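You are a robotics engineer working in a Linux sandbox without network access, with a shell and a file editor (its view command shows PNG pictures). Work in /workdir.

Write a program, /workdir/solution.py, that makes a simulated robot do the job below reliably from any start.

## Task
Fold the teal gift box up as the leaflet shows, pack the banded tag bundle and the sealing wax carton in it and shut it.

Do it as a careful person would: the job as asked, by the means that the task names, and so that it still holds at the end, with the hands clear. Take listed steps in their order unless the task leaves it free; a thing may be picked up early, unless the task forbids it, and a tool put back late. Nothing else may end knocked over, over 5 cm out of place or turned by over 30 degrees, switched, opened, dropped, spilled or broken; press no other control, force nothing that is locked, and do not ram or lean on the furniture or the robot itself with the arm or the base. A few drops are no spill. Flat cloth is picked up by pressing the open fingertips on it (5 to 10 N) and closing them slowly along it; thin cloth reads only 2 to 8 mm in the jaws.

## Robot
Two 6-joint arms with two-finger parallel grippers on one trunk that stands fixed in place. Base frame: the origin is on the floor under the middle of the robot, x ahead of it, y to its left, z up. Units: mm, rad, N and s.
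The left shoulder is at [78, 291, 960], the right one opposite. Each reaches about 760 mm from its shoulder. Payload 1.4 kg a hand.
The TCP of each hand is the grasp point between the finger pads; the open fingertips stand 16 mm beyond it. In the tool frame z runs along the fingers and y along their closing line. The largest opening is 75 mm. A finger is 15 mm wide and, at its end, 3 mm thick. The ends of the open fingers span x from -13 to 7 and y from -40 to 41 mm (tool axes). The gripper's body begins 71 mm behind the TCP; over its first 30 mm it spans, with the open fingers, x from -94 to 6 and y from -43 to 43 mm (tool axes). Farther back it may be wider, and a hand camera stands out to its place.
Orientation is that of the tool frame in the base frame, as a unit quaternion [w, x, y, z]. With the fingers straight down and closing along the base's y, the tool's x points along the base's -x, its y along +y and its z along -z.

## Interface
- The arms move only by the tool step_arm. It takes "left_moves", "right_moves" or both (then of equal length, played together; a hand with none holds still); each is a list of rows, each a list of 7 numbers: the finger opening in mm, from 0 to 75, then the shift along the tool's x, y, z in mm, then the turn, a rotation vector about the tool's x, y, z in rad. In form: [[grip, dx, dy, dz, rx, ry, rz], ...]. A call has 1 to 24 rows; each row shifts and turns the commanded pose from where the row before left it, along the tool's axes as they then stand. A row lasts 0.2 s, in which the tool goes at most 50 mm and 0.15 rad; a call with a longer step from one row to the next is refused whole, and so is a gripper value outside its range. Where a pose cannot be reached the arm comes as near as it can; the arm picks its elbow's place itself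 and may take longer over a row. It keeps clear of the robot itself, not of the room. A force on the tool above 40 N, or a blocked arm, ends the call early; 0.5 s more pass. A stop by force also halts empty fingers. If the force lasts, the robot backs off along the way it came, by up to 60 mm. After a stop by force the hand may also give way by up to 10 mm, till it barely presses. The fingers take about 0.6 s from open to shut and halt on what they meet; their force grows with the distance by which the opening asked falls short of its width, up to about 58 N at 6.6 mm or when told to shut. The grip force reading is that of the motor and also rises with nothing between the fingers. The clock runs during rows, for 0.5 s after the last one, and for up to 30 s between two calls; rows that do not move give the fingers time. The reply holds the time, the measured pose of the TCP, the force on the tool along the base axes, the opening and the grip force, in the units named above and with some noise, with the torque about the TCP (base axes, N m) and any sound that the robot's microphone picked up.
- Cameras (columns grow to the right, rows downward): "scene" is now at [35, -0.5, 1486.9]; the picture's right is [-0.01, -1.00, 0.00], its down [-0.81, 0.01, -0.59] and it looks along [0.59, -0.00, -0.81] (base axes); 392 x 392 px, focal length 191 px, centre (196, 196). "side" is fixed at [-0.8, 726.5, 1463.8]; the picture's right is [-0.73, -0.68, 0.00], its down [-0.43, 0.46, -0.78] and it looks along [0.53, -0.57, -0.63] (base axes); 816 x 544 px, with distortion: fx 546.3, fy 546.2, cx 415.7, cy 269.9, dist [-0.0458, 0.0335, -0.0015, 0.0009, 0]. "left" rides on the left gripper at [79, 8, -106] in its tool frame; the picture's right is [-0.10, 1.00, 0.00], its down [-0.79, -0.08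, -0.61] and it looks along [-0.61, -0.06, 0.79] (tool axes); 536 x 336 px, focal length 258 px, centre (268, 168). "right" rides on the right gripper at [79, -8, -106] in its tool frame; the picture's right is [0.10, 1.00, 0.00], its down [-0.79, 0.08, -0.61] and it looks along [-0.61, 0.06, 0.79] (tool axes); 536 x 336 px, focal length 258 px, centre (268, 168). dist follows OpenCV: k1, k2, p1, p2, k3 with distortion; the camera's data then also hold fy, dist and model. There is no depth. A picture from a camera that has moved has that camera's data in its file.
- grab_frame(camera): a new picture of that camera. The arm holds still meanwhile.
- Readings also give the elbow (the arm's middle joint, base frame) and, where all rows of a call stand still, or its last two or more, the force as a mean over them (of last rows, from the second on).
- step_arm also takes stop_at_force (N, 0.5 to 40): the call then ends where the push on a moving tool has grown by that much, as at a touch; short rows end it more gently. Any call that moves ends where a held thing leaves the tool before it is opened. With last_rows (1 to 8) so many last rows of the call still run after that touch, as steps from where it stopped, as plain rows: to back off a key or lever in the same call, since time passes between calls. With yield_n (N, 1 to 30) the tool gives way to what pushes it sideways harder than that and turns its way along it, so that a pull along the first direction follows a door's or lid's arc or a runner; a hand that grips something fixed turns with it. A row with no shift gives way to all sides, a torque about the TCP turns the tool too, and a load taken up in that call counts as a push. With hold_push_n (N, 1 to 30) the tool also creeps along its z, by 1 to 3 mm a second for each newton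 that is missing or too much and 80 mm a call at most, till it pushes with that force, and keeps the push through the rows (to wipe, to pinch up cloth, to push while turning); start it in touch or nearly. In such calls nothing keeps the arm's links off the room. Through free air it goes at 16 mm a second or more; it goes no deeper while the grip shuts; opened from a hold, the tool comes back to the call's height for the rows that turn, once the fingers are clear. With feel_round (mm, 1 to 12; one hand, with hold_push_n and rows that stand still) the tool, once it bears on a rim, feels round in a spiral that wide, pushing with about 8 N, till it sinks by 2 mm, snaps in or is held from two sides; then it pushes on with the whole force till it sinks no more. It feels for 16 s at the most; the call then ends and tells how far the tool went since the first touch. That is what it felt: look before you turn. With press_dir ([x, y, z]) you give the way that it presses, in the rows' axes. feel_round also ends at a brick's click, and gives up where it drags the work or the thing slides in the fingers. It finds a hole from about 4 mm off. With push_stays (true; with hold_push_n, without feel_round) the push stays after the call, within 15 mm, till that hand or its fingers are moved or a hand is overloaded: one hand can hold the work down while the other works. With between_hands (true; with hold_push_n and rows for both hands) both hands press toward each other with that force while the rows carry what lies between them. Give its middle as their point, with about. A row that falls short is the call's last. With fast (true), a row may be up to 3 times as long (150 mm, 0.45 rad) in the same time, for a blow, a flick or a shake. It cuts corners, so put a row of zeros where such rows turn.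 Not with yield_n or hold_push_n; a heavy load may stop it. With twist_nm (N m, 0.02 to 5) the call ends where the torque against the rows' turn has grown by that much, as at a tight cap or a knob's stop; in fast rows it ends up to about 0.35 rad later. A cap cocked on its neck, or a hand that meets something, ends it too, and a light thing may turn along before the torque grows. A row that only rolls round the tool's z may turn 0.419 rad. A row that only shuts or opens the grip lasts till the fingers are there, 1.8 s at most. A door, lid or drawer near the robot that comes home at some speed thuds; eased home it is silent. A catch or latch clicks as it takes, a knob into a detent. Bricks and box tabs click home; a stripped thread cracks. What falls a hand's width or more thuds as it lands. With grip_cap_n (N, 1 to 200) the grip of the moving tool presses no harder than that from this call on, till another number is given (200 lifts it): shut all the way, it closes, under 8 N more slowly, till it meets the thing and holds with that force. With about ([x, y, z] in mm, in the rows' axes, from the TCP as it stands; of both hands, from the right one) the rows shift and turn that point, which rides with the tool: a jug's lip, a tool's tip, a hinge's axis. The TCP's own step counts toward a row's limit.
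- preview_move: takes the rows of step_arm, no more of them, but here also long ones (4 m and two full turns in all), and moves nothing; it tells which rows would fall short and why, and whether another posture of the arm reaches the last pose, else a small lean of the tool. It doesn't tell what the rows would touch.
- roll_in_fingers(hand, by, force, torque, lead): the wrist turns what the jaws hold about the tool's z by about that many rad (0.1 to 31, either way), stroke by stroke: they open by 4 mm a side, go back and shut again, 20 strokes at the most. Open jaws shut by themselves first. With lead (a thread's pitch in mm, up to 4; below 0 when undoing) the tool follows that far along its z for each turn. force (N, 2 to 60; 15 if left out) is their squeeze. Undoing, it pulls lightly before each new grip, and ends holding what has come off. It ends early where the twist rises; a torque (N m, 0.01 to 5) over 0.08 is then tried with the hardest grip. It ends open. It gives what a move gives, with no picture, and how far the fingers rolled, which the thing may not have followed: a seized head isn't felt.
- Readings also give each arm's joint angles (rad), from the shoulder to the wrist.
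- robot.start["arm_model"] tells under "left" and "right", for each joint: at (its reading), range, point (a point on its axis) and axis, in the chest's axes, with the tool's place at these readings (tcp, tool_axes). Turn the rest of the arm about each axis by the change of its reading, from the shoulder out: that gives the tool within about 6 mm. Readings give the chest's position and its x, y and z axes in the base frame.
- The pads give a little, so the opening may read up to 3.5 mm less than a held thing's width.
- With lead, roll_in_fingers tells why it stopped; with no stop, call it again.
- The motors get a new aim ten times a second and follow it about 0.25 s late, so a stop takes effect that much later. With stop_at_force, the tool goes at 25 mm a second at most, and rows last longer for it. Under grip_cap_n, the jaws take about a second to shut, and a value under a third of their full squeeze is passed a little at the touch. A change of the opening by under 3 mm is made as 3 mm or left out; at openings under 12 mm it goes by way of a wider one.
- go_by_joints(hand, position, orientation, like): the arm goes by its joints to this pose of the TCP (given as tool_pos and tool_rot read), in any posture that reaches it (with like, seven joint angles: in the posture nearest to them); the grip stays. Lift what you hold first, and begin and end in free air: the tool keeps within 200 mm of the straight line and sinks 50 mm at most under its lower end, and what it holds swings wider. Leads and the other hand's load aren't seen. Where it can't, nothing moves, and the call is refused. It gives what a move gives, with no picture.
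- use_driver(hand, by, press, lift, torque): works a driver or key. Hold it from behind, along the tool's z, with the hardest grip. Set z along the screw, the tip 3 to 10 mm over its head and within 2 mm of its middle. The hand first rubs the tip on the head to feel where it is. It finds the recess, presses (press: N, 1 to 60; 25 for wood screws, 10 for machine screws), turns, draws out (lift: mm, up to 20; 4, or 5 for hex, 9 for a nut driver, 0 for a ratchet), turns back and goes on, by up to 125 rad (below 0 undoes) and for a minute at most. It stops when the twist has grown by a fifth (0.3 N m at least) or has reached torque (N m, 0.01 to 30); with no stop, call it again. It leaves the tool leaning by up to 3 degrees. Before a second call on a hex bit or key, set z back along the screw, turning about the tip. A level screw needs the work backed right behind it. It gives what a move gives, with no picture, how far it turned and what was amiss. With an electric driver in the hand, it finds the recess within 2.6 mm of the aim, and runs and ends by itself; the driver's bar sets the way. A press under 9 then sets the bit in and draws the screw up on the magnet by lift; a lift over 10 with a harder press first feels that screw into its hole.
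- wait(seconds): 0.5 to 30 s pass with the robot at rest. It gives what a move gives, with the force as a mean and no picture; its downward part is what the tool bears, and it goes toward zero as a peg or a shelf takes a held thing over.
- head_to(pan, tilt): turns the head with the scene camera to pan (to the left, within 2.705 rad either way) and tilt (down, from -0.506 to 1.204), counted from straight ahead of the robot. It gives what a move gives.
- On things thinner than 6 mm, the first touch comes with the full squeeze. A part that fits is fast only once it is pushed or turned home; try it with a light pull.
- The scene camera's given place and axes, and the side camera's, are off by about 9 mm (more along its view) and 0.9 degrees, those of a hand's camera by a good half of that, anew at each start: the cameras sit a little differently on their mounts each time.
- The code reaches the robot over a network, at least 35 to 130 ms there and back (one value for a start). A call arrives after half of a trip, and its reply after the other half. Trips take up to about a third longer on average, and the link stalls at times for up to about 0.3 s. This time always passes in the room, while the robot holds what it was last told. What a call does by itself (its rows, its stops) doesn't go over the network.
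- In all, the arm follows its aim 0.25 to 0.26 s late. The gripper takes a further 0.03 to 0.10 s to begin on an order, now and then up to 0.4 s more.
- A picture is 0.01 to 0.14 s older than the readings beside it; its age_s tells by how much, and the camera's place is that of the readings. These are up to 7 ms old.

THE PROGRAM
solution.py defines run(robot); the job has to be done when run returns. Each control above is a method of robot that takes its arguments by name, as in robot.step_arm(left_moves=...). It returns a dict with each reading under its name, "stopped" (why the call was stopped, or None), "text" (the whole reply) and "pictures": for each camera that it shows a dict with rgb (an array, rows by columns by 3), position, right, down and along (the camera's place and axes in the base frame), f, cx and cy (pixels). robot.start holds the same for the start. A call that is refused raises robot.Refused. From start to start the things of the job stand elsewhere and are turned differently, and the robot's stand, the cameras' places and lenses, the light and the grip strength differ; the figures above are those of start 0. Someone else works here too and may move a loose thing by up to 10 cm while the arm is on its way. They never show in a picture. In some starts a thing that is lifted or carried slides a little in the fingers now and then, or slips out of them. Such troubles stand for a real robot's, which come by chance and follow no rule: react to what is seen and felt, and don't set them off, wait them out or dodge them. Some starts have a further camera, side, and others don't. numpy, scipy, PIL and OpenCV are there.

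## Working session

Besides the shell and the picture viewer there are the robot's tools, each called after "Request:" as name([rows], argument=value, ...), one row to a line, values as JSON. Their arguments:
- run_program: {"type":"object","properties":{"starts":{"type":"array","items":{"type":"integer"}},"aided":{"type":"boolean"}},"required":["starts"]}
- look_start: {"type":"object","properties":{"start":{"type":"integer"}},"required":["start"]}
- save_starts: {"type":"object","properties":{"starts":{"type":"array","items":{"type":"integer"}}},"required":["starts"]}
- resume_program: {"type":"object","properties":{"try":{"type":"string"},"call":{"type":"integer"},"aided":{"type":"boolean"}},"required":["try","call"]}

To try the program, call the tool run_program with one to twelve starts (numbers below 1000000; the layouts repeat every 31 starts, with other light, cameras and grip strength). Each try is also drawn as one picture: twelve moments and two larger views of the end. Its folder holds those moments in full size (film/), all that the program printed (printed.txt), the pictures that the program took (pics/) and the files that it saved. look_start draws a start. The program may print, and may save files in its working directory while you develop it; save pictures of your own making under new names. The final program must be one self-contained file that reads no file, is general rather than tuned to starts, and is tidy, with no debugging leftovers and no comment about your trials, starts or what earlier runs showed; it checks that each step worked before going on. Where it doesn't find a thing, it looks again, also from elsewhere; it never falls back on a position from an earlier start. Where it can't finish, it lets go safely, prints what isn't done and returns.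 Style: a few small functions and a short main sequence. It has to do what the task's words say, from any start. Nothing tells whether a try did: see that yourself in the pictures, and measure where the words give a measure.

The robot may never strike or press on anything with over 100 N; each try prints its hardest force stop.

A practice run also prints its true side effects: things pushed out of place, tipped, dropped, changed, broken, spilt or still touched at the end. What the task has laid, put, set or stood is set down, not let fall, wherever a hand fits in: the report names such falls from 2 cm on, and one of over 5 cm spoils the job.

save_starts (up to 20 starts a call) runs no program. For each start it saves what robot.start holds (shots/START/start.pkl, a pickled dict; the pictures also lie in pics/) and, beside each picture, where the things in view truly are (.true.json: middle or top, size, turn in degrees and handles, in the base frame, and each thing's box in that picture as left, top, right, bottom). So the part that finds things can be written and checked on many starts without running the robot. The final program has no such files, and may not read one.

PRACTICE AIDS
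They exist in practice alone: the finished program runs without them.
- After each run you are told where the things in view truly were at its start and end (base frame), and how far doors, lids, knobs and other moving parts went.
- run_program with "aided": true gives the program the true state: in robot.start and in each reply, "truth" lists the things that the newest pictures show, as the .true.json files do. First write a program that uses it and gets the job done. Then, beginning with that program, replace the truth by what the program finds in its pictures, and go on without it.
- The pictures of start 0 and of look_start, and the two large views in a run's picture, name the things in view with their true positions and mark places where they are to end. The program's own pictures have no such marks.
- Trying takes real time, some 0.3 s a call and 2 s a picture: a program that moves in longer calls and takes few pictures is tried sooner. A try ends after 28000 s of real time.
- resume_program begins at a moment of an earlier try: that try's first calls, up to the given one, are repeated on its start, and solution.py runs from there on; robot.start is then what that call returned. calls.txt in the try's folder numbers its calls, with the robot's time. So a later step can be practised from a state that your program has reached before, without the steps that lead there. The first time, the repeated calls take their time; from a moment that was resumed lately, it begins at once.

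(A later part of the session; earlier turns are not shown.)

```bash
cd /workdir; cat src/g_fold.py; cat runs/050_start2/log.txt | cut -c1-170
```

```text
# ---------------------------------------------------------------- creasing panels with one hand

# The crease's middle, the heading outward, the panel's length, the angle to fold to, and the angle that has to stay.
FOLDS = {'far': ((94, 0), 0, 51.2, 150, 78), 'near': ((-94, 0), 180, 51.2, 150, 78),
         'top': ((0, -137.6), -90, 54.4, 135, 62), 'flap': ((0, 300.6), 90, 42.4, 110, 55),
         'far wing': ((89.6, 235), 0, 42.9, 168, 87), 'near wing': ((-89.6, 235), 180, 42.9, 168, 87)}


def bent(rig, name):
    """How far a panel stands up; the two creases at the top of the front wall count as one."""
    angles = rig.belief.angles()
    return angles[name] + (angles['inner'] if name == 'top' else 0)


def expect_bent(rig, name, angle, spread):
    if name == 'top':
        rig.belief.expect('top', .15 * angle, 7)
        name, angle = 'inner', .85 * angle
    rig.belief.expect(name, angle, spread)


def lift_aims(at, angle, length, goal, tilt, dip):
    """One finger pins the card inside the crease, the other clamps the panel's edge, and the hand tips about the first."""
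    edge = length * cos(angle) + HALF * sin(angle)
    inset = min((67 if angle < 12 else 69) - edge, 30)
    wide, grip = min(75, inset + edge + 9), inset * cos(tilt) + length * max(cos(goal - tilt), 0) + HALF

    def pinned(tilt, force, grip=grip, pace=40, width=inset + edge):
        return at(-inset, 2, tilt, width, -1, (0, -force), pace, grip)
    down = pinned(dip, 25, None, width=wide)
    return dict(above=[at(-inset, 70, 0, wide, -1)], land=landing(down), level=still(down, 2),
                grip=still(pinned(dip + 1.2 * (angle > 12), 25), 6),
                fold=[pinned(dip + 3, 25), pinned(tilt, 25, pace=22), *still(pinned(tilt, 25), 3)],
                free=[pinned(tilt, 22, 75), pinned(tilt - 5, 12, 75), at(-inset, 7, tilt - 10, 75, -1), at(-inset - 4, 70, 5, 75, -1)])


def overfold_aims(at, angle, length, goal):
    """One finger pins the card far inside the crease; the other draws the standing panel over, its tip on an arc."""
    inset = min(52, 68 - length * cos(angle) - HALF * sin(angle))
    arc = [(inset + .58 * inset * cos(a) + HALF * sin(a), .58 * inset * sin(a) - HALF * cos(a) - HALF) for a in np.linspace(58, goal, 9)]
    arc = [(np.degrees(np.arctan2(z, x)), min(np.hypot(x, z), 75)) for x, z in arc]
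    way = [tuple(np.array((3, 75)) * (1 - t) + np.array(arc[0]) * t) for t in (.33, .67)] + arc

    def pinned(tilt, width, force, pace=40):
        return at(-inset, 2, tilt, width, -1, (0, -force), pace, width - 1.5 * (force > 20 and width < 72))
    return dict(above=[at(-inset, 70, 3, 75, -1)], land=landing(pinned(3, 75, 22)),
                fold=[pinned(*step, 27, 15) for step in way[:7]],
                more=[pinned(*step, 27, 25) for step in way[7:]] + still(pinned(*way[-1], 27), 13),
                free=[pinned(*way[7], 18), pinned(*way[4], 10), pinned(15, 75, 4), at(-inset, 10, 10, 75, -1), at(-inset, 70, 5, 75, -1)])


def fold_move(rig, name):
    origin, heading, length, goal, _ = FOLDS[name]
    lifting = bent(rig, name) < 38

    def build(along, pitch, flip, less, dip=-3.3):
        at, angle = across(origin, heading, along, pitch, flip), bent(rig, name)
        return lift_aims(at, angle, length, goal, 44 - less, dip) if lifting else overfold_aims(at, angle, length, goal)
    slide = 35 if name in ('far', 'near', 'flap') else 15
    touches = [other for other in PANELS if name in lineage(other)] + [PANELS[name][0]]
    return Move(rig, LEFT, build, touches, along=((0, -slide, slide), .0004),
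                pitch=PITCHES, flip=FLIPS, less=((0, 8, 15) if lifting else (0,), .002))


def level(move):
    """Tips the hand till the outer finger only just rests on the table."""
    dip = -3.3
    for _ in range(5):
        share = move.rig.outer_share(move.hand, move.aims['level'][0])
        if .08 < share < .38:
            return
        dip += 1.6 * (share - .2) if share > .2 else -1.1
        move.aims = move.build(**move.option, dip=dip)
        move.do('level')


def fold(rig, name, wishes=list):
    """Folds a panel again and again till it stays far enough up."""
    goal, enough = FOLDS[name][3:]
    misses = 0
    for cycle in range(12):
        before = bent(rig, name)
        if before > enough - 1.5 * misses * (before > enough - 8):
            return
        move = fold_move(rig, name)
        make_room(rig, [move], wishes, .02 if cycle else .05)
        move.begin()
        done = move.do('above', 'land', grip_cap_n=200)
        if done and 'grip' in move.aims:
            if before < 28:
                level(move)
            move.do('grip', grip_cap_n=13 if before < 28 else 26)
            done = move.do('fold', 'free', grip_cap_n=15 if before < 28 else 26)
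            expect_bent(rig, name, 1.2 * before + 20, 15)
        elif done:
            done = move.do('fold', 'more', 'free', grip_cap_n=45)
            expect_bent(rig, name, max(before, SET * goal), 12)
        if not done:
            rig.go({move.hand: [aim.eased() for aim in move.aims['free'][-2:]]}, grip_cap_n=200)
        sight(rig, move.hand, 7, 2.5)
        misses += bent(rig, name) < before + 4
    if bent(rig, name) < enough - 8:
        raise Trouble(f'the {name} crease does not stay folded')


# ---------------------------------------------------------------- the ears

EARS = {'front': (RIGHT, -1, 138, 66), 'back': (LEFT, 1, 160, 84)}      # the hand, the sign of v, the angle to fold to, the angle that has to stay


def ear_aims(frames, name, rest, steps, axes):
    """The edge of one open finger swings the ear in; then the jaws squeeze it toward the side wall."""
    side, t = PANELS[name][0], EARS[name.split()[1]][1]
    s, push, squeeze = 1 if side == 'far' else -1, [], []
    outer = np.sign(axes[0, 1]) * s
    point, balls = (0, -outer * 31, TIP), hand_balls(62)[BULK:]
    finger = (balls[balls[:, 1] * outer < 0, :3] - point) @ axes.T
    finger = finger[finger[:, 2] < 22]
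    for angle in steps:
        along, inward = t * frames[angle][name][:3, 1], frames[angle][name][:3, 2]
        lead = finger[(finger @ (inward - .3 * along)).argmax()]
        aim, back = touching(frames[angle], name, (118 * s, t * (83.3 + 45 - lead @ along)), axes, 62, point)
        if not push:
            push.append(aim.shifted(*12 * back))
        if angle <= max(110, rest):
            push.append(aim.but(push=-back * 1.3 * np.clip(1.5 * (angle - rest), 0, .65 * angle + 8) / 45, pace=15))
            continue
        for _ in range(2):
            other = aim.balls()[BULK:][outer * hand_balls(round(aim.opening))[BULK:, 1] > 0]
            width = np.clip(aim.opening - panel_gap(other, frames[angle], side), 4, 62)
            aim = aim.but(opening=width, point=(0, -outer * width / 2, TIP), pace=15)
        squeeze.append(aim)
    return dict(above=[push[0].shifted(0, 0, 52)], down=push[:1], push=push[1:], squeeze=squeeze + still(squeeze[-1], 10),
                free=[aim.eased() for aim in (*squeeze[::-1], *push[:0:-1][:2])] + [push[-2].eased(0, 0, 55)])


def ear_move(rig, name):
    (hand, t, last, _), s = EARS[name.split()[1]], 1 if 'far' in name else -1

    @lru_cache(None)
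    def swung(angles):
        rest = dict(angles)[name]
        steps = [rest] + [a for a in (25, 50, 70, 90, 110, 122, 135, 148) if rest + 5 < a < last - 4] + [last]
        return {a: panel_frames({**dict(angles), name: a}) for a in steps}, rest, steps

    def build(flip, yaw, lean, pitch):
        frames, rest, steps = swung(tuple(rig.belief.angles().items()))
        return ear_aims(frames, name, rest, steps, hand_axes(180 * flip + yaw, lean, yaw, pitch))
    holder = press_move(rig, OTHER[hand], [(0, -45 * t), (-40 * s, -45 * t), (-40 * s, 0)], 13)
    return Move(rig, hand, build, (name, PANELS[name][0]), holder=holder, flip=FLIPS, yaw=((0, -22, 22), .001),
                lean=((0, -10, 12), .002), pitch=((0, -15, 15, -30, 30), .0015))


def fold_ears(rig, names, wishes=list):
    for name in names:
        (_, _, last, enough), side = EARS[name.split()[1]], PANELS[name][0]
        for attempt in range(4):
            if rig.belief.angles()[name] > enough - 2 * attempt:
                break
            move = ear_move(rig, name)
            make_room(rig, [move], wishes, .02)
            move.begin()
            move.do('above', 'down', 'push', 'squeeze', grip_cap_n=14)
            reached = norm(rig.off_aim(move.hand, move.aims['squeeze'][-1])) < 10
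            move.let_go()
            rig.belief.expect(name, SET * last if reached else rig.belief.angles()[name], 14 if reached else 25)
            rig.belief.expect(side, rig.belief.angles()[side], 3)
            move.holder.let_go()
            sight(rig, move.hand)
        if rig.belief.angles()[name] < enough - 10:
            raise Trouble(f'the {name} does not stay folded in')
== survey
3 4s look s 319/332 d[11 -0 -3] E[6 3 -0]  | 
  > view_move r le0 ne0 s0.13 c0.00 pair0.13
6 9s look r 176/194 d[3 14 -1] E[13 4 1]  | 
  > view_move r le5 ne40 s0.10 c0.02 pair0.10
9 12s look r 142/158 d[1 -2 -0] E[12 4 1]  | 
  > view_move r le0 ne0 s0.13 c0.00 pair0.13
13 17s look r 114/132 d[2 -1 1] E[11 5 1]  | 
  > view_move l le0 ne0 s0.13 c0.00 pair0.13
18 24s look l 167/182 d[11 0 -1] E[8 5 2]  | 
  > view_move l le0 ne0 s0.14 c0.00 pair0.14
21 27s look l 112/119 d[-4 -2 -0] E[6 8 2]  | 
  > view_move l le0 ne0 s0.13 c0.00 pair0.13
24 31s look l 103/129 d[6 1 -1] E[3 8 1]  | 
  > view_move l le0 ne0 s0.13 c0.00 pair0.13
28 36s look l 114/123 d[1 3 1] E[3 7 1]  | 
31 40s look s 325/337 d[2 1 -0] E[5 8 1]  | 
31 40s MARK survey 
== fold top
  > fold_move l al-15 pi0 fl0 le0 s0.10 c0.01 pair0.10
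34 45s look l 82/95 d[-1 2 -0] E[5 7 1]  | 
35 49s   l above+land e[-4 -0 -2] g75/0 o0.88  
36 50s   l level e[-3 0 -3] g75/0 o-0.07  
37 51s   l level e[-5 -1 -3] g75/0 o0.89  
38 52s   l level e[-4 -0 -4] g75/0 o-0.00  
39 53s   l level e[-5 -1 -4] g74/0 o0.93  
40 54s   l level e[-4 -1 -3] g75/0 o-0.03  
41 56s   l grip e[-2 0 -3] g66/13   
43 62s   l fold+free e[1 2 1] g75/0   top=2 inner=14 box[396 117 20]
44 62s look l 79/91 d[3 -5 -0]   | 
  > fold_move l al0 pi10 fl0 le0 s0.11 c0.02 pair0.11
45 66s   l above+land e[-5 1 -3] g75/0 o0.89  
46 68s   l level e[-4 1 -4] g75/0 o-0.11  
47 69s   l level e[-7 0 -4] g75/0 o0.90  
48 70s   l level e[-6 0 -4] g75/0 o0.03  
49 71s   l level e[-7 -1 -4] g75/0 o0.73  
50 73s   l level e[-6 -0 -4] g75/0 o-0.01  
51 75s   l grip e[-5 1 -4] g66/9   
53 81s   l fold+free e[2 2 1] g75/0   inner=28 box[392 124 19]
54 81s look l 72/85 d[1 -7 -0] E[5 4 1]  | 
  > fold_move l al-15 pi10 fl0 le0 s0.11 c0.03 pair0.11
55 85s   l above+land e[-4 1 -4] g74/0 o0.75  
56 88s   l grip e[-3 17 -3] g24/10   top=16 inner=66
58 95s   l fold+free e[2 2 1] g75/0   top=31 inner=32 box[390 129 19]
59 95s look l 74/103 d[3 -5 -0]  W top:13/31 inner:53/32 | 
59 95s MARK fold 
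== fold far
  > fold_move l al0 pi0 fl0 le0 s0.13 c0.00 pair0.13
63 101s look l 90/112 d[-0 -3 1]  W top:16/31 inner:50/32 | 
64 105s   l above+land e[2 -2 -3] g75/0 o0.04  
65 106s   l level e[2 -1 -4] g74/0 o0.92  
66 107s   l level e[2 -2 -4] g75/0 o-0.07  
67 108s   l level e[3 -1 -4] g74/0 o0.82  
68 109s   l level e[3 -2 -4] g75/0 o-0.06  
69 110s   l level e[3 -1 -4] g74/0 o0.91  
70 112s   l grip e[5 -3 -4] g64/14   
72 118s   l fold+free e[-0 1 0] g75/0   far=22 box[382 129 18]
73 118s look l 84/101 d[6 -3 -0] E[3 6 2] W top:18/31 inner:47/32 | 
  > fold_move l al0 pi0 fl0 le0 s0.14 c0.00 pair0.14
74 122s   l above+land e[2 -1 -3] g75/0 o0.27  
75 124s   l grip e[-0 -3 -4] g65/14   
76 129s   l fold+free e[-0 1 0] g75/0   far=38 box[369 130 16]
77 129s look l 84/102 d[12 -2 -0] E[3 7 2] W top:21/31 inner:45/32 | 
  > fold_move l al0 pi0 fl0 le0 s0.14 c0.00 pair0.14
78 133s   l above+land e[2 -0 -3] g74/0 o0.51  
79 135s   l grip e[-7 -1 -3] g35/4   far=69
80 140s   l fold+free e[0 1 -0] g75/0   far=60
81 140s look l 83/101 d[3 -1 0] E[3 6 1] W top:21/31 inner:43/32 | 
  > fold_move l al0 pi0 fl0 le0 s0.14 c0.00 pair0.14
82 144s   l above+land e[-1 -0 -3] g74/0   
84 153s   l fold+more+free e[-0 1 -1] g75/0   far=77
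85 153s look l 80/99 d[-0 2 -0]  W top:22/31 inner:42/32 | 
  > fold_move l al0 pi0 fl0 le0 s0.14 c0.00 pair0.14
86 156s   l above+land e[-1 -1 -2] g75/0   
88 165s   l fold+more+free e[-0 1 -2] g75/0   far=82
89 165s look l 77/97 d[1 1 -0]  W top:23/30 inner:41/32 | 
89 165s MARK fold 
== fold near
  > pinch_move l si1 al35 pi0 fl0 s0.13 c0.01 pair0.00
89 165s SHIFT [370 135 17] -> [430 135 35] 
90 172s   l above+down e[2 2 -0] g40/0   
91 175s   l grip e[0 2 -2] g2/32   far=86
92 176s   l hold e[0 2 -2] g2/32   
95 180s look l 61/73 d[2 -1 -0] E[1 6 2] W top:23/30 inner:41/32 | far=82 box[426 128 33]
  > fold_move l al0 pi0 fl1 le0 s0.14 c0.00 pair0.14
99 184s look l 89/100 d[-3 2 -0] E[3 6 2] W top:24/30 inner:39/32 | 
100 188s   l above+land e[-2 1 -3] g74/0 o0.30  
101 189s   l grip e[-4 1 -3] g66/14   
102 195s   l fold+free e[1 1 -0] g75/0   near=24
103 195s look l 86/95 d[-1 -1 -0] E[3 5 2] W top:25/30 inner:38/32 | 
  > fold_move l al0 pi0 fl1 le0 s0.14 c0.00 pair0.14
104 198s   l above+land e[-4 0 -3] g74/0 o0.27  
105 200s   l grip e[-2 1 -4] g65/10   
106 206s   l fold+free e[2 -0 -0] g75/0   near=44
107 206s look l 92/100 d[1 0 -0]  W top:26/30 inner:36/32 | 
  > fold_move l al0 pi0 fl1 le0 s0.14 c0.00 pair0.14
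108 209s   l above+land e[-1 0 -3] g75/0   
110 218s   l fold+more+free e[1 1 0] g75/0   near=76
111 218s look l 84/100 d[1 -1 -0] E[3 6 1]  | 
  > fold_move l al0 pi0 fl1 le0 s0.14 c0.00 pair0.14
112 222s   l above+land e[-1 1 -3] g75/0   
114 230s   l fold+more+free e[2 2 -1] g75/0   near=82
115 230s look l 90/105 d[1 1 -0] E[3 6 1]  | 
115 230s MARK fold 
== fold far
115 230s MARK fold 
  > pinch_move l si-1 al0 pi0 fl1 s0.14 c0.00 pair0.00
115 230s SHIFT [428 133 34] -> [398 133 -2] 
116 249s   l above+down e[1 -0 2] g40/0   
117 251s   l grip e[2 1 1] g2/32   near=85
118 252s   l hold e[2 1 1] g2/32   
121 257s look l 97/117 d[-1 1 0] E[3 5 1]  | near=82 box[395 129 -2]
== fold_ears
  > ear_move r fl1 ya0 le12 pi-30 s0.04 c0.07 pair0.06
  > press_move l sp1 ro-40 le20 to-35 s0.12 c0.01 pair0.00
124 263s look r 157/200 d[-4 -5 1] E[5 8 2]  | 
127 269s   l above+down+hold e[-3 2 -1] g0/38   
128 269s look r 130/170 d[0 -0 0] E[4 8 2]  | 
131 276s   r above+down+push+squeeze e[11 -2 11] g40/0   top=28 far=112
134 279s look r 142/150 d[7 5 -0] E[6 8 2]  | far=82 box[390 127 -4]
  > ear_move r fl1 ya-22 le0 pi-30 s0.04 c0.07 pair0.06
  > press_move l sp1 ro-80 le5 to0 s0.13 c0.00 pair0.00
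137 283s look r 88/96 d[2 3 0] E[5 7 1]  | 
140 288s   l above+down+hold e[-3 -1 -3] g0/38   
141 288s look r 67/75 d[-1 1 -0] E[5 6 1]  | 
144 296s   r above+down+push+squeeze e[11 -4 4] g46/0   top=27 far=111 box[383 126 -7]
147 299s look r 127/143 d[17 10 1] E[9 9 3]  | far=82 box[379 124 -10]
  > ear_move r fl1 ya0 le0 pi-30 s0.07 c0.04 pair0.08
  > press_move l sp1 ro80 le5 to-35 s0.13 c0.00 pair0.00
150 303s look r 169/242 d[5 2 -0] E[6 8 3]  | 
153 311s   l above+down+hold e[-2 1 -3] g0/38   
154 311s look r 146/214 d[0 -0 0] E[6 8 3]  | 
157 319s   r above+down+push+squeeze e[11 -4 4] g36/0   far=103 box[371 126 -13]
   SURPRISE {'far': 81}
160 323s look r 133/184 d[18 11 -0] E[12 8 3] W far:87/82 ffe:4/-1 | far=82 box[364 124 -16]
  > ear_move r fl1 ya0 le0 pi-15 s0.10 c0.02 pair0.10
  > press_move l sp1 ro80 le20 to35 s0.12 c0.01 pair0.00
163 327s look r 150/197 d[7 2 0] E[8 10 2]  | 
164 331s   l above+down+hold e[-5 0 -1] g0/38   
165 331s look r 135/180 d[1 0 0] E[7 10 2]  | 
168 338s   r above+down+push+squeeze e[12 -7 3] g36/0   far=116
171 342s look r 134/146 d[8 7 -1] E[6 7 2] W inner:27/31 | far=82 box[360 124 -18]
171 342s TROUBLE the far front ear does not stay folded in 
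```

```bash
cd /workdir; ls runs/050_start2/*.jpg | tr '\n' ' '; for k in 12 0 9 19 27 5 23 6; do echo "--- $k"; sed -n '/== fold_ears/,$p' runs/050_start$k/log.txt | grep -v press_move | grep -v "look" | cut -c1-150 | head -24; done
```

```text
runs/050_start2/d131_r_squeeze.jpg runs/050_start2/d144_r_squeeze.jpg runs/050_start2/d157_r_squeeze.jpg runs/050_start2/d168_r_squeeze.jpg runs/050_start2/fit003.jpg runs/050_start2/fit006.jpg runs/050_start2/fit009.jpg runs/050_start2/fit013.jpg runs/050_start2/fit018.jpg runs/050_start2/fit021.jpg runs/050_start2/fit024.jpg runs/050_start2/fit028.jpg runs/050_start2/fit031.jpg runs/050_start2/fit034.jpg runs/050_start2/fit044.jpg runs/050_start2/fit054.jpg runs/050_start2/fit059.jpg runs/050_start2/fit063.jpg runs/050_start2/fit073.jpg runs/050_start2/fit077.jpg runs/050_start2/fit081.jpg runs/050_start2/fit085.jpg runs/050_start2/fit089.jpg runs/050_start2/fit095.jpg runs/050_start2/fit099.jpg runs/050_start2/fit103.jpg runs/050_start2/fit107.jpg runs/050_start2/fit111.jpg runs/050_start2/fit115.jpg runs/050_start2/fit121.jpg runs/050_start2/fit124.jpg runs/050_start2/fit128.jpg runs/050_start2/fit134.jpg runs/050_start2/fit137.jpg runs/050_start2/fit141.jpg runs/050_start2/fit147.jpg runs/050_start2/fit150.jpg runs/050_start2/fit154.jpg runs/050_start2/fit160.jpg runs/050_start2/fit163.jpg runs/050_start2/fit165.jpg runs/050_start2/fit171.jpg --- 12
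== fold_ears
  > ear_move r fl1 ya0 le12 pi-30 s0.03 c0.07 pair0.05
238 449s   l above+down+hold e[8 3 -4] g0/41   
242 456s   r above+down+push+squeeze e[17 -0 13] g40/0   far=103 ffe=-2
  > ear_move r fl1 ya0 le12 pi-30 s0.01 c0.07 pair0.03
248 465s   l above+down+hold e[8 2 -4] g0/42   
252 472s   r above+down+push+squeeze e[17 1 14] g40/0   top=62 far=103
  > ear_move r fl1 ya0 le12 pi-30 s0.04 c0.07 pair0.06
258 481s   l above+down+hold e[8 3 -4] g0/41   
262 488s   r above+down+push+squeeze e[16 0 13] g40/0   far=105
  > ear_move r fl1 ya0 le12 pi-30 s0.04 c0.07 pair0.06
268 497s   l above+down+hold e[10 2 -4] g0/41   
272 504s   r above+down+push+squeeze e[16 -0 13] g40/0   far=104
275 508s TROUBLE the far front ear does not stay folded in 
--- 0
== fold_ears
  > ear_move r fl1 ya0 le12 pi-30 s0.03 c0.07 pair0.05
246 441s   l above+down+hold e[-8 -2 -3] g0/43   
250 448s   r above+down+push+squeeze e[13 -5 8] g42/0   top=63 ffe=-2 far=106 box[443 129 -10]
  > ear_move r fl1 ya-22 le0 pi-30 s0.04 c0.07 pair0.06
259 460s   l above+down+hold e[-5 -5 -3] g0/42   
263 467s   r above+down+push+squeeze e[14 -2 7] g43/0   top=60 far=110 box[434 126 -14]
  > pinch_move l si-1 al0 pi0 fl0 s0.14 c0.00 pair0.00
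267 482s SHIFT [438 128 -13] -> [468 8 -31] 
272 486s   l above+down e[-6 -7 3] g40/0   
273 489s   l grip e[-4 -7 1] g2/36   near=85 box[423 125 -17]
274 490s   l hold e[-4 -7 1] g2/36   
  > ear_move r fl1 ya0 le0 pi-15 s0.10 c0.02 pair0.10
283 504s   l above+down+hold e[-4 -7 -2] g0/43   
287 510s   r above+down+push+squeeze e[15 -5 2] g40/0   far=104
  > pinch_move l si-1 al0 pi0 fl0 s0.14 c0.00 pair0.00
291 525s SHIFT [453 12 -36] -> [483 52 -18] 
296 529s   l above+down e[-1 -6 3] g40/0   
297 532s   l grip e[1 -6 3] g2/36   near=84
298 532s   l hold e[1 -6 3] g2/36   
  > ear_move r fl1 ya0 le0 pi-30 s0.07 c0.04 pair0.08
307 546s   l above+down+hold e[-5 -4 -3] g0/42   
311 554s   r above+down+push+squeeze e[14 -4 4] g37/0   far=103 box[471 52 -20]
314 557s TROUBLE the far front ear does not stay folded in 
--- 9
== fold_ears
  > ear_move r fl1 ya-22 le0 pi-30 s0.05 c0.07 pair0.06
   SURPRISE {'far': 78}
157 302s   l above+down+hold e[-2 -3 -3] g0/39   
161 309s   r above+down+push+squeeze e[12 -3 8] g44/0   top=31 far=112 box[383 92 0]
  > ear_move r fl1 ya0 le0 pi-30 s0.08 c0.04 pair0.09
170 325s   l above+down+hold e[2 -1 -2] g0/40   
174 332s   r above+down+push+squeeze e[12 -4 5] g37/0   far=103 box[375 92 -4]
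  > ear_move r fl1 ya0 le0 pi-15 s0.10 c0.02 pair0.11
180 342s   l above+down+hold e[3 -1 -1] g0/39   
184 349s   r above+down+push+squeeze e[14 -4 3] g37/0   far=114
  > ear_move r fl1 ya0 le0 pi-15 s0.10 c0.02 pair0.11
190 358s   l above+down+hold e[3 -3 -1] g0/39   
194 366s   r above+down+push+squeeze e[12 -5 5] g37/0   far=115
197 370s TROUBLE the far front ear does not stay folded in 
--- 19
== fold_ears
  > ear_move r fl1 ya-22 le0 pi-30 s0.03 c0.07 pair0.05
174 337s   l above+down+hold e[-23 -9 -4] g0/38   
178 344s   r above+down+push+squeeze e[10 -4 9] g47/0   top=33 far=106
  > ear_move r fl1 ya0 le0 pi-30 s0.06 c0.04 pair0.08
185 357s   l above+down+hold e[-23 -11 -4] g0/38   
189 365s   r above+down+push+squeeze e[12 -2 7] g40/0   far=103
  > pinch_move l si-1 al0 pi0 fl0 s0.14 c0.00 pair0.00
193 381s SHIFT [390 214 -24] -> [420 14 -24] 
198 386s   l above+down e[-20 -12 -3] g40/0   
199 389s   l grip e[-17 -13 -4] g2/32   near=88 box[371 202 -25]
200 389s   l hold e[-17 -13 -4] g2/32   
203 395s SHIFT [403 28 -23] -> [420 14 -24] 
204 396s   l above+down e[-22 -11 1] g40/0   near=80
205 399s   l grip e[-19 -13 -0] g2/32   near=88 box[382 28 -24]
206 400s   l hold e[-19 -13 -0] g2/32   
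  > ear_move r fl1 ya0 le0 pi0 s0.13 c0.00 pair0.13
216 414s   l above+down+hold e[-24 -10 -3] g0/37   nbe=-3 near=68
220 421s   r above+down+push+squeeze e[8 -9 4] g43/0   far=111 box[393 14 -27]
  > pinch_move l si-1 al0 pi0 fl0 s0.14 c0.00 pair0.00
224 435s SHIFT [379 10 -29] -> [439 10 -29] 
225 437s   l above+down e[-20 -13 7] g40/0   
226 439s   l grip e[-13 -14 8] g2/53   near=87 box[371 19 -30]
227 440s   l hold e[-13 -15 8] g2/32   
--- 27
== fold_ears
  > pinch_move l si-1 al0 pi0 fl1 s0.14 c0.00 pair0.00
198 355s SHIFT [436 92 2] -> [466 92 -16] 
199 364s   l above+down e[3 2 -8] g40/0   
200 367s   l grip e[3 1 -9] g2/31   near=85
201 367s   l hold e[3 1 -9] g2/31   
  > ear_move r fl1 ya-22 le0 pi-30 s0.04 c0.07 pair0.06
210 383s   l above+down+hold e[4 5 -3] g0/36   
214 390s   r above+down+push+squeeze e[12 -4 7] g44/0   top=38 inner=32 far=109
  > ear_move r fl1 ya0 le0 pi-30 s0.07 c0.04 pair0.08
223 402s   l above+down+hold e[3 5 -3] g0/35   
227 410s   r above+down+push+squeeze e[14 -3 5] g36/0   far=104
  > ear_move r fl1 ya0 le0 pi-30 s0.07 c0.04 pair0.08
233 419s   l above+down+hold e[3 5 -3] g0/35   
237 426s   r above+down+push+squeeze e[14 -2 6] g37/0   far=104
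  > pinch_move l si-1 al0 pi0 fl0 s0.14 c0.00 pair0.00
241 440s SHIFT [440 93 -27] -> [470 93 -27] 
   SURPRISE {'near': 84}
246 446s   l above+down e[3 3 -3] g40/0   
247 449s   l grip e[3 4 -5] g2/31   near=86
248 450s   l hold e[3 4 -5] g2/32   
  > ear_move r fl1 ya0 le0 pi-30 s0.07 c0.04 pair0.08
257 463s   l above+down+hold e[2 5 -3] g0/36   
261 471s   r above+down+push+squeeze e[15 -3 4] g36/0   far=103
--- 5
== fold_ears
  > ear_move r fl1 ya0 le12 pi-30 s0.04 c0.07 pair0.05
170 321s   l above+down+hold e[-14 -1 -3] g0/42   
174 328s   r above+down+push+squeeze e[-2 -6 -1] g41/0   far=70 ffe=130
  > ear_move l fl1 ya0 le12 pi0 s0.10 c0.02 pair0.09
184 346s   r above+down+hold e[-4 -1 -1] g0/38   
188 353s   l above+down+push+squeeze e[-9 -2 -4] g29/0   fbe=158 far=80
  > ear_move r fl1 ya0 le0 pi-30 s0.08 c0.04 pair0.09
197 367s   l above+down+hold e[-11 -4 -4] g0/41   
201 374s   r above+down+push+squeeze e[-16 -12 -6] g37/0   near=105 nfe=2 top=3 box[425 145 -4]
   SURPRISE {'near': 84}
  > ear_move r fl1 ya0 le0 pi-15 s0.10 c0.02 pair0.09
210 390s   l above+down+hold e[-11 -2 -5] g0/45   
214 397s   r above+down+push+squeeze e[-0 -5 2] g38/1   near=83 nfe=132
  > ear_move l fl1 ya-22 le0 pi0 s0.11 c0.02 pair0.10
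224 415s   r above+down+hold e[-4 0 -2] g0/39   
228 422s   l above+down+push+squeeze e[-7 -1 1] g35/0   nbe=167 near=72
231 427s MARK fold_ears 
  > pinch_move l si-1 al0 pi0 fl1 s0.13 c0.00 pair0.00
233 436s SHIFT [423 152 0] -> [423 152 36] 
237 442s   l above+down e[-12 -2 3] g40/0   
238 445s   l grip e[-7 -2 3] g2/35   near=82 box[421 141 -2]
239 446s   l hold e[-7 -2 3] g2/36   
== raise_front
--- 23
== fold_ears
  > pinch_move l si-1 al0 pi0 fl0 s0.14 c0.00 pair0.00
179 336s SHIFT [488 182 -15] -> [518 62 -33] 
180 346s   l above+down e[-3 -4 2] g40/0   
181 348s   l grip e[-3 -4 1] g2/36   near=84
182 349s   l hold e[-3 -4 1] g2/36   
  > ear_move r fl1 ya0 le0 pi-30 s0.06 c0.04 pair0.07
191 363s   l above+down+hold e[-3 0 -4] g0/39   
195 370s   r above+down+push+squeeze e[16 -4 5] g36/0   ffe=6 far=102 box[525 73 -34]
  > ear_move r fl1 ya-22 le0 pi-15 s0.07 c0.04 pair0.08
202 381s   l above+down+hold e[-2 -2 -4] g0/39   
   SURPRISE {'far': 78}
206 390s   r above+down+push+squeeze e[1 2 2] g41/1   inner=68 ffe=136
  > pinch_move l si-1 al0 pi0 fl1 s0.13 c0.00 pair0.00
210 404s SHIFT [510 68 -39] -> [480 108 15] 
215 411s   l above+down e[4 -4 3] g40/0   
216 414s   l grip e[2 -4 0] g2/33   near=86
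217 415s   l hold e[2 -4 0] g2/33   
  > ear_move l fl0 ya0 le12 pi0 s0.10 c0.02 pair0.09
226 432s   r above+down+hold e[-2 0 -4] g0/38   
230 440s   l above+down+push+squeeze e[-2 0 0] g27/0   fbe=159
  > ear_move r fl0 ya22 le0 pi0 s0.10 c0.02 pair0.10
239 453s   l above+down+hold e[-3 0 -3] g0/42   
243 460s   r above+down+push+squeeze e[-11 -26 2] g45/0   nfe=19 front=-4 near=105 box[486 123 21]
--- 6
== fold_ears
  > ear_move r fl1 ya0 le12 pi-30 s0.03 c0.07 pair0.05
191 357s   l above+down+hold e[-4 4 -3] g0/40   
195 363s   r above+down+push+squeeze e[13 -5 6] g40/0   far=112 top=2
  > ear_move r fl1 ya-22 le0 pi-30 s0.04 c0.07 pair0.06
204 376s   l above+down+hold e[-1 4 -3] g0/40   
208 383s   r above+down+push+squeeze e[-0 -2 0] g46/0   far=81 ffe=134
  > ear_move l fl1 ya0 le12 pi0 s0.10 c0.02 pair0.09
218 401s   r above+down+hold e[-5 -2 -4] g0/42   
222 408s   l above+down+push+squeeze e[-1 5 -2] g26/0   fbe=159
  > pinch_move l si-1 al0 pi0 fl1 s0.13 c0.00 pair0.00
227 424s SHIFT [411 180 -10] -> [441 180 8] 
231 430s   l above+down e[-2 0 -3] g39/0   
232 432s   l grip e[1 1 -3] g2/32   near=84
233 433s   l hold e[0 0 -3] g2/33   
  > ear_move r fl0 ya22 le0 pi0 s0.09 c0.02 pair0.10
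243 450s   l above+down+hold e[-2 2 -5] g0/35   
247 458s   r above+down+push+squeeze e[2 -3 -1] g46/0   nfe=127
  > pinch_move l si-1 al35 pi0 fl1 s0.13 c0.01 pair0.00
251 474s SHIFT [438 181 6] -> [348 181 -30] 
256 478s   l above+down e[-1 2 -3] g40/0   
257 481s   l grip e[-0 4 -5] g2/33   near=84 box[443 177 6]
258 482s   l hold e[-0 4 -5] g2/34   
  > ear_move l fl1 ya0 le0 pi0 s0.13 c0.00 pair0.11
```

```bash
cd /workdir; cat src/f_plan.py
```

```text
# ---------------------------------------------------------------- choosing how to do a thing

PITCHES, FLIPS = (range(-30, 31, 10), .002), ((0, 1), 0)
BULK = 26           # so many of a hand's balls belong to its body and camera


class Move:
    """The ways in which a hand could do one thing, perhaps while the other makes the move `holder`.

    build(**option) gives the aims, stage by stage, from 'above' to 'free'. Each choice is a pair: its values
    and their cost per unit. The fingers may meet the panels in `touches`; `folds` tells for some stages which
    creases stand otherwise by their end. A way's score is the arm's room to its limits (rad) less the costs.
    """

    def __init__(self, rig, hand, build, touches=(), folds=(), holder=None, **choices):
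        self.rig, self.hand, self.build, self.holder = rig, hand, build, holder
        self.options = [dict(zip(choices, values)) for values in product(*[values for values, _ in choices.values()])]
        built = [build(**option) for option in self.options]
        self.tools, self.points, self.pushes, balls = (
            np.array([[get(aims[-1]) for aims in stages.values()] for stages in built])
            for get in (Aim.tool, lambda aim: aim.point, lambda aim: aim.push, lambda aim: aim.balls(True)))
        clear = (balls[:, :, :BULK, 2] - balls[:, :, :BULK, 3]).min((1, 2))
        for k, stage in enumerate(built[0]):
            frames = panel_frames({**rig.belief.angles(), **dict(folds).get(stage, {})})
            clear = np.min([clear, box_gap(balls[:, k, :BULK], frames) - 4, box_gap(balls[:, k, BULK:], frames, touches)], 0)
        self.costs = .012 * np.maximum(6 - clear, 0) + [sum(norm(option[key]) * choices[key][1] for key in option) for option in self.options]

    def asked(self, boxes):
        """The joint angles at the end of each stage, and those to ask for there."""
        q = self.rig.belief.joints(self.hand, boxes @ self.tools)
        return q, pushing(self.hand, q, self.points, turned(boxes, self.pushes))

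    def scores(self, places):
        """For each place of the box, the score of each option."""
        hand, boxes = self.hand, flat_pose(*places.T)[:, None, None]
        (q, asked), tools = self.asked(boxes), boxes @ self.tools
        tips = turned(tools, self.points) + tools[..., :3, 3]
        inside = np.minimum(*map(self.rig.table.inside, (tips, tips - turned(tools, self.points * (0, 2, 0)))))
        borne = np.where(self.pushes[..., 2] < -7, inside / 200 + .01, 1)
        room = np.min([joint_room(q), joint_room(asked), borne], 0).min(-1)
        far = np.maximum(norm((tips - SHOULDER[hand])[..., :2], axis=-1).max(-1) - 420, 0)
        costs = self.costs + .0002 * far + .004 * abs(q[..., 0, :] - self.rig.arms[hand].q).max(-1)
        hopeful = (room > -.05) & (costs < .3)
        room[hopeful] = np.minimum(room[hopeful], .05 + body_room(hand, arm_balls(hand, asked[hopeful], 75)).min(-1) / 200)
        return np.minimum(room, .14) - 4 * np.maximum(.04 - room, 0) - costs

    def spaces(self, place, numbers, stages=slice(None)):
        """The balls that the arm fills in the course of some options."""
        asked = self.asked(flat_pose(*place))[1][numbers][:, stages]
        return arm_balls(self.hand, asked, 60)[:, :, 7:].reshape(len(numbers), -1, 4).astype(np.float32)

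    def ways(self, places, tries=3):
        """For each place the best score, the option that has it, and the holder's option that keeps clear of that."""
        if not self.holder:
            return [(own.max(), own.argmax(), None) for own in self.scores(places)]
        found = []
        for place, own, other in zip(places, self.scores(places), self.holder.scores(places)):
            mine, theirs = np.argsort(-own)[:tries], np.argsort(-other)[:60]
            near = np.maximum(APART + 12 - gap(self.spaces(place, mine)[:, None], self.holder.spaces(place, theirs, [0, -2])), 0)
            both = .8 * np.minimum.outer(own[mine], other[theirs]) + .2 * np.maximum.outer(own[mine], other[theirs]) - .004 * near
            i, k = divmod(both.argmax(), len(theirs))
            found.append((both.max(), mine[i], theirs[k]))
        return found

    def fitness(self, places):
        return vec(*[way[0] for way in self.ways(places)])

    def choose(self):
        self.score, own, other = self.ways(self.rig.belief.place[None], 10)[0]
        self.settle_on(own)
        if self.holder:
            self.holder.settle_on(other)

    def settle_on(self, number):
        self.option, self.space = self.options[number], self.spaces(self.rig.belief.place, [number])[0]

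    def rebuild(self):
        self.aims = self.build(**self.option)

    def do(self, *stages, brace=0, **options):
        """Runs some stages. The holder meets that share of their sideways push."""
        ways = {self.hand: [aim for stage in stages for aim in self.aims[stage]]}
        if brace:
            hold = self.holder.aims['hold'][-1]
            ways[self.holder.hand] = [hold.but(push=hold.push - brace * aim.push * (1, 1, 0)) for aim in ways[self.hand]]
        return self.rig.go(ways, **options)

    def insist(self, stage, most, brace=0):
        """Runs a stage aim by aim, pushing harder or softer, by `most` N at most, as the hand lags or leads; gives the last change."""
        aims, more = self.aims[stage], 0
        for aim in aims + aims[-1:] * 3:
            way = aim.push / (norm(aim.push) + 1e-6)
            self.aims['last'] = still(aim.but(push=aim.push + more * way), 1 + (aim is aims[-1]))
            self.do('last', brace=brace)
            slid = self.rig.off_aim(self.holder.hand, self.holder.aims['hold'][-1]) - self.holder.landed
            lag = (slid - self.rig.off_aim(self.hand, aim)) @ way
            if aim is aims[-1] and (abs(lag) < 2.5 or abs(more) >= most):
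                break
            more = np.clip(more + np.clip(.16 * lag, -2.5, 2.5), -most, most)
        return more * way

    def come(self):
        """Brings the hand above its work; tells whether it had far to go."""
        self.rebuild()
        rig, above = self.rig, self.aims['above'][0]
        far = abs(rig.belief.joints(self.hand, rig.belief.box() @ above.tool()) - rig.arms[self.hand].q).max() > .3
        if far:
            rig.travel(self.hand, above)
        return far

    def take_hold(self):
        if 'grip' in self.aims:
            self.do('above', 'down', grip_cap_n=200)
            self.do('grip', grip_cap_n=32)
            if not 1 < self.rig.arms[self.hand].width + 3.5 < 14:
                self.let_go()
                return False
            return self.do('hold')
        return self.do('above', 'down', 'hold')

    def let_go(self):
        return self.do('free', grip_cap_n=200) or self.do('free')

    def begin(self, choose=True):
        """Brings the hand above its work and the holder into touch, and makes the aims from a fresh look."""
        holder = self.holder
        for _ in range(4):
            if choose:
                self.choose()
            if gap(self.rig.commanded_balls(OTHER[self.hand]), self.space) < APART + 4:
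                self.rig.park(OTHER[self.hand])
            if self.come() or holder:
                self.do('above', grip_cap_n=200)
                if not sight(self.rig, self.hand, 2, 1):
                    continue
            if holder:
                holder.come()
                if not (holder.take_hold() and sight(self.rig, self.hand, 2, 1)):
                    continue
                holder.landed = self.rig.off_aim(holder.hand, holder.aims['hold'][-1])
            return self.rebuild()
        raise Trouble('the hands do not get to the box')


def across(origin, heading, along, pitch, flip):
    """A maker of aims for jaws that close along x, which runs from `origin` toward `heading`.

    `tilt` swings the fingertips toward +x. `finger` is -1 or 1 for the tip on that side, 0 for the middle.
    """
    frame, s = flat_pose(*origin, heading, 0), -1 if flip else 1

    def at(x, z, tilt, width, finger=0, push=(0, 0), pace=40, grip=None):
        return Aim((x, along, z + 7.5 * abs(sin(pitch))), hand_axes(180 * flip, tilt, 0, pitch * s), width,
                   (0, finger * s * width / 2, TIP), (push[0], 0, push[1]), pace, grip).seen_from(frame)
    return at


def touching(frames, name, spot, axes, width=0, point=FINGERTIPS, drop=0):
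    """The aim at which a finger just touches a panel's outer face near a spot, and the way out from there."""
    back = np.maximum(-frames[name][:3, 2], (-1, -1, 1e-6))
    back /= norm(back)
    place = apply(frames[name], (*spot, 0))
    place[2] = max(place[2] - drop, 5)
    aim = Aim(place + 50 * back, axes, width, point)
    balls, out = aim.balls()[hand_balls(round(width))[:, 1] * point[1] >= 0], 50.
    for _ in range(25):
        free = panel_gap(balls, frames, name)
        if free < .2 or out < -15:
            break
        out, balls = out - free, balls - free * np.r_[back, 0]
    return aim.but(place=place + out * back), back


def bearing(rig, hand, u, v):
    """The heading from a shoulder to a spot, in the box's frame."""
    x, y, _ = apply(inv(rig.belief.box()), SHOULDER[hand])
    return np.degrees(np.arctan2(v - y, u - x))


def press_move(rig, hand, spots, force, folds=()):
    """Shut fingers press on one of the spots, which are given best first."""
    def build(spot, roll, lean, toward):
        aim = Aim((*spots[spot], 4), hand_axes(heading + 90 + roll, lean, heading + toward), 0, push=(0, 0, -force))
        return dict(above=[aim.eased(0, 0, 72)], down=landing(aim)[:3], hold=landing(aim)[3:], free=[aim.eased(0, 0, 1), aim.eased(0, 0, 72)])
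    heading = bearing(rig, hand, *spots[0])
    return Move(rig, hand, build, ('base',) if abs(spots[0][1]) < 80 else ('base', 'back', 'lid'), dict.fromkeys(('down', 'hold'), dict(folds)),
                spot=(range(len(spots)), .002), roll=((-80, -40, 0, 40, 80), 0), lean=((5, 20, 35, 48), .0006), toward=((-35, 0, 35), 0))


def pinch_move(rig, hand, force, alongs, upright=False, sides=None):
    """The jaws take a side wall, set it upright if asked to, and press it down."""
    def build(side, along, pitch, flip):
        at, angle = across((94 * side, 0), 90 - 90 * side, along * side, pitch, flip), rig.belief.angles()[SIDES[side]]
        x, tilt = 25 * cos(angle), 0 if upright else (angle - 90) / 2
        shut, loose = at(0 if upright else x, 25, tilt, 3, grip=0), at(x, 25, tilt, 40, pace=25)
        return dict(above=[at(x, 75, tilt, 40)], down=[loose], grip=[shut], hold=[shut.but(push=(0, 0, -force))],
                    free=[shut, loose, loose, at(x, 75, tilt, 40)])
    return Move(rig, hand, build, tuple(SIDES.values()), side=(sides or standing(rig), 0), along=alongs, pitch=PITCHES, flip=FLIPS)


# ---------------------------------------------------------------- moving the box to where the arms reach

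SIDES = {1: 'far', -1: 'near'}


def standing(rig):
    return [side for side, name in SIDES.items() if rig.belief.angles()[name] > 60]


def table_room(rig, places):
    """By how much (mm) the box would have more room at each place than it needs from other things and the table's edge."""
    frames, boxes = panel_frames(rig.belief.angles()), flat_pose(*places.T)
    shadow = [apply(frames[name], raised(rim[::4])) for name, rim in RIMS.items()]
    if rig.belief.angles()['front'] < 75:
        shadow.append(raised([(u, -190) for u in (-60, 0, 60)] + [(150, v) for v in (-130, -65, 0, 65, 130)]))
    inside = rig.table.inside(apply(boxes, raised([(-94, -87), (-94, 87), (0, 220)]))) + (15, 15, -35)
    return np.minimum(rig.table.room(apply(boxes, np.vstack(shadow))).min(1) - 12, inside.min(1))


def make_room(rig, needs, wishes=list, enough=.08):
    """Moves the box if the needed moves are hard where it lies, to where they, and the wished ones, are easier. Tells whether it did."""
    here = rig.belief.place.copy()
    room = table_room(rig, here[None])[0]
    if room > -6 and min(move.fitness(here[None])[0] for move in needs) > enough:
        return False
    shifts = product(range(-120, 121, 30), range(-200, 201, 40), range(-54, 55, 18) if standing(rig) else (0,))
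    shifts = np.array(sorted(shifts, key=norm))
    fits = [table_room(rig, here + t * shifts) > min(room - 2, 0) * (t < 1) for t in (.33, .67, 1)]
    shifts = shifts[np.all(fits, 0) | ~shifts.any(1)]
    effort = abs(shifts) @ (.00005, .00005, .00015)
    effort[0] = .01 * max(-room - 6, 0) - .015
    promise = np.min([move.scores(here + shifts).max(1) for move in needs], 0) - effort
    best = np.unique(np.r_[0, np.argsort(-promise)[:30]])
    places = here + shifts[best]
    value = np.min([move.fitness(places) for move in needs], 0) - effort[best]
    for move in wishes():
        value += .2 * np.clip(move.fitness(places), -.05, .1)
    movers = ([pinch_move(rig, hand, 0, ((0, -35, 35), .0003)) for hand in HANDS] if standing(rig) else
              [press_move(rig, LEFT, [(0, 40), (-40, 40), (40, 40)], 7.5)])
    carried = np.hstack([mover.scores(places) for mover in movers])
    carried = np.minimum(carried, carried[0])
    value[1:] += np.minimum(carried[1:].max(1), 0)
    if value.argmax():
        which, number = divmod(carried[value.argmax()].argmax(), len(movers[0].options))
        movers[which].settle_on(number)
        rig.park(OTHER[movers[which].hand])
        for _ in range(3):
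            shift_box(rig, movers[which], places[value.argmax()])
            if norm((rig.belief.place - places[value.argmax()])[:2]) < 22:
                break
    return value.argmax() > 0


def shift_box(rig, mover, goal):
    """Slides the box over the table, by a side wall or under a pressing finger."""
    belief, hand = rig.belief, mover.hand
    mover.begin(choose=False)
    if not mover.take_hold():
        return
    start, hold, before = belief.place.copy(), mover.aims['hold'][-1], rig.tool(hand)
    held = hold.place + rig.off_aim(hand, hold)
    toward = np.r_[(goal - start)[:2], 0] / norm((goal - start)[:2] + 1e-6)
    if 'grip' not in mover.aims:
        goal = np.r_[(start + 1.15 * (goal - start))[:2], start[2]]
    drag = -.6 * hold.push[2] * toward
    way = [hold.seen_from(flat_pose(*(start + t * (goal - start)))) for t in (.05, .25, .5, .75, 1)]
    rig.go({hand: [aim.but(push=aim.push + drag, pace=18) for aim in way] + way[-1:]}, pose())
    D = rig.tool(hand) @ inv(before)
    belief.place[2] += np.degrees(np.arctan2(D[1, 0] - D[0, 1], D[0, 0] + D[1, 1])) * ('grip' in mover.aims)
    belief.place[:2] += (apply(rig.tool(hand), hold.point) - apply(belief.box(), held))[:2]
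    mover.let_go()
    if 'grip' in mover.aims:
        belief.expect(SIDES[mover.option['side']], 80, 3)
    sight(rig, hand, 8, 4)
```

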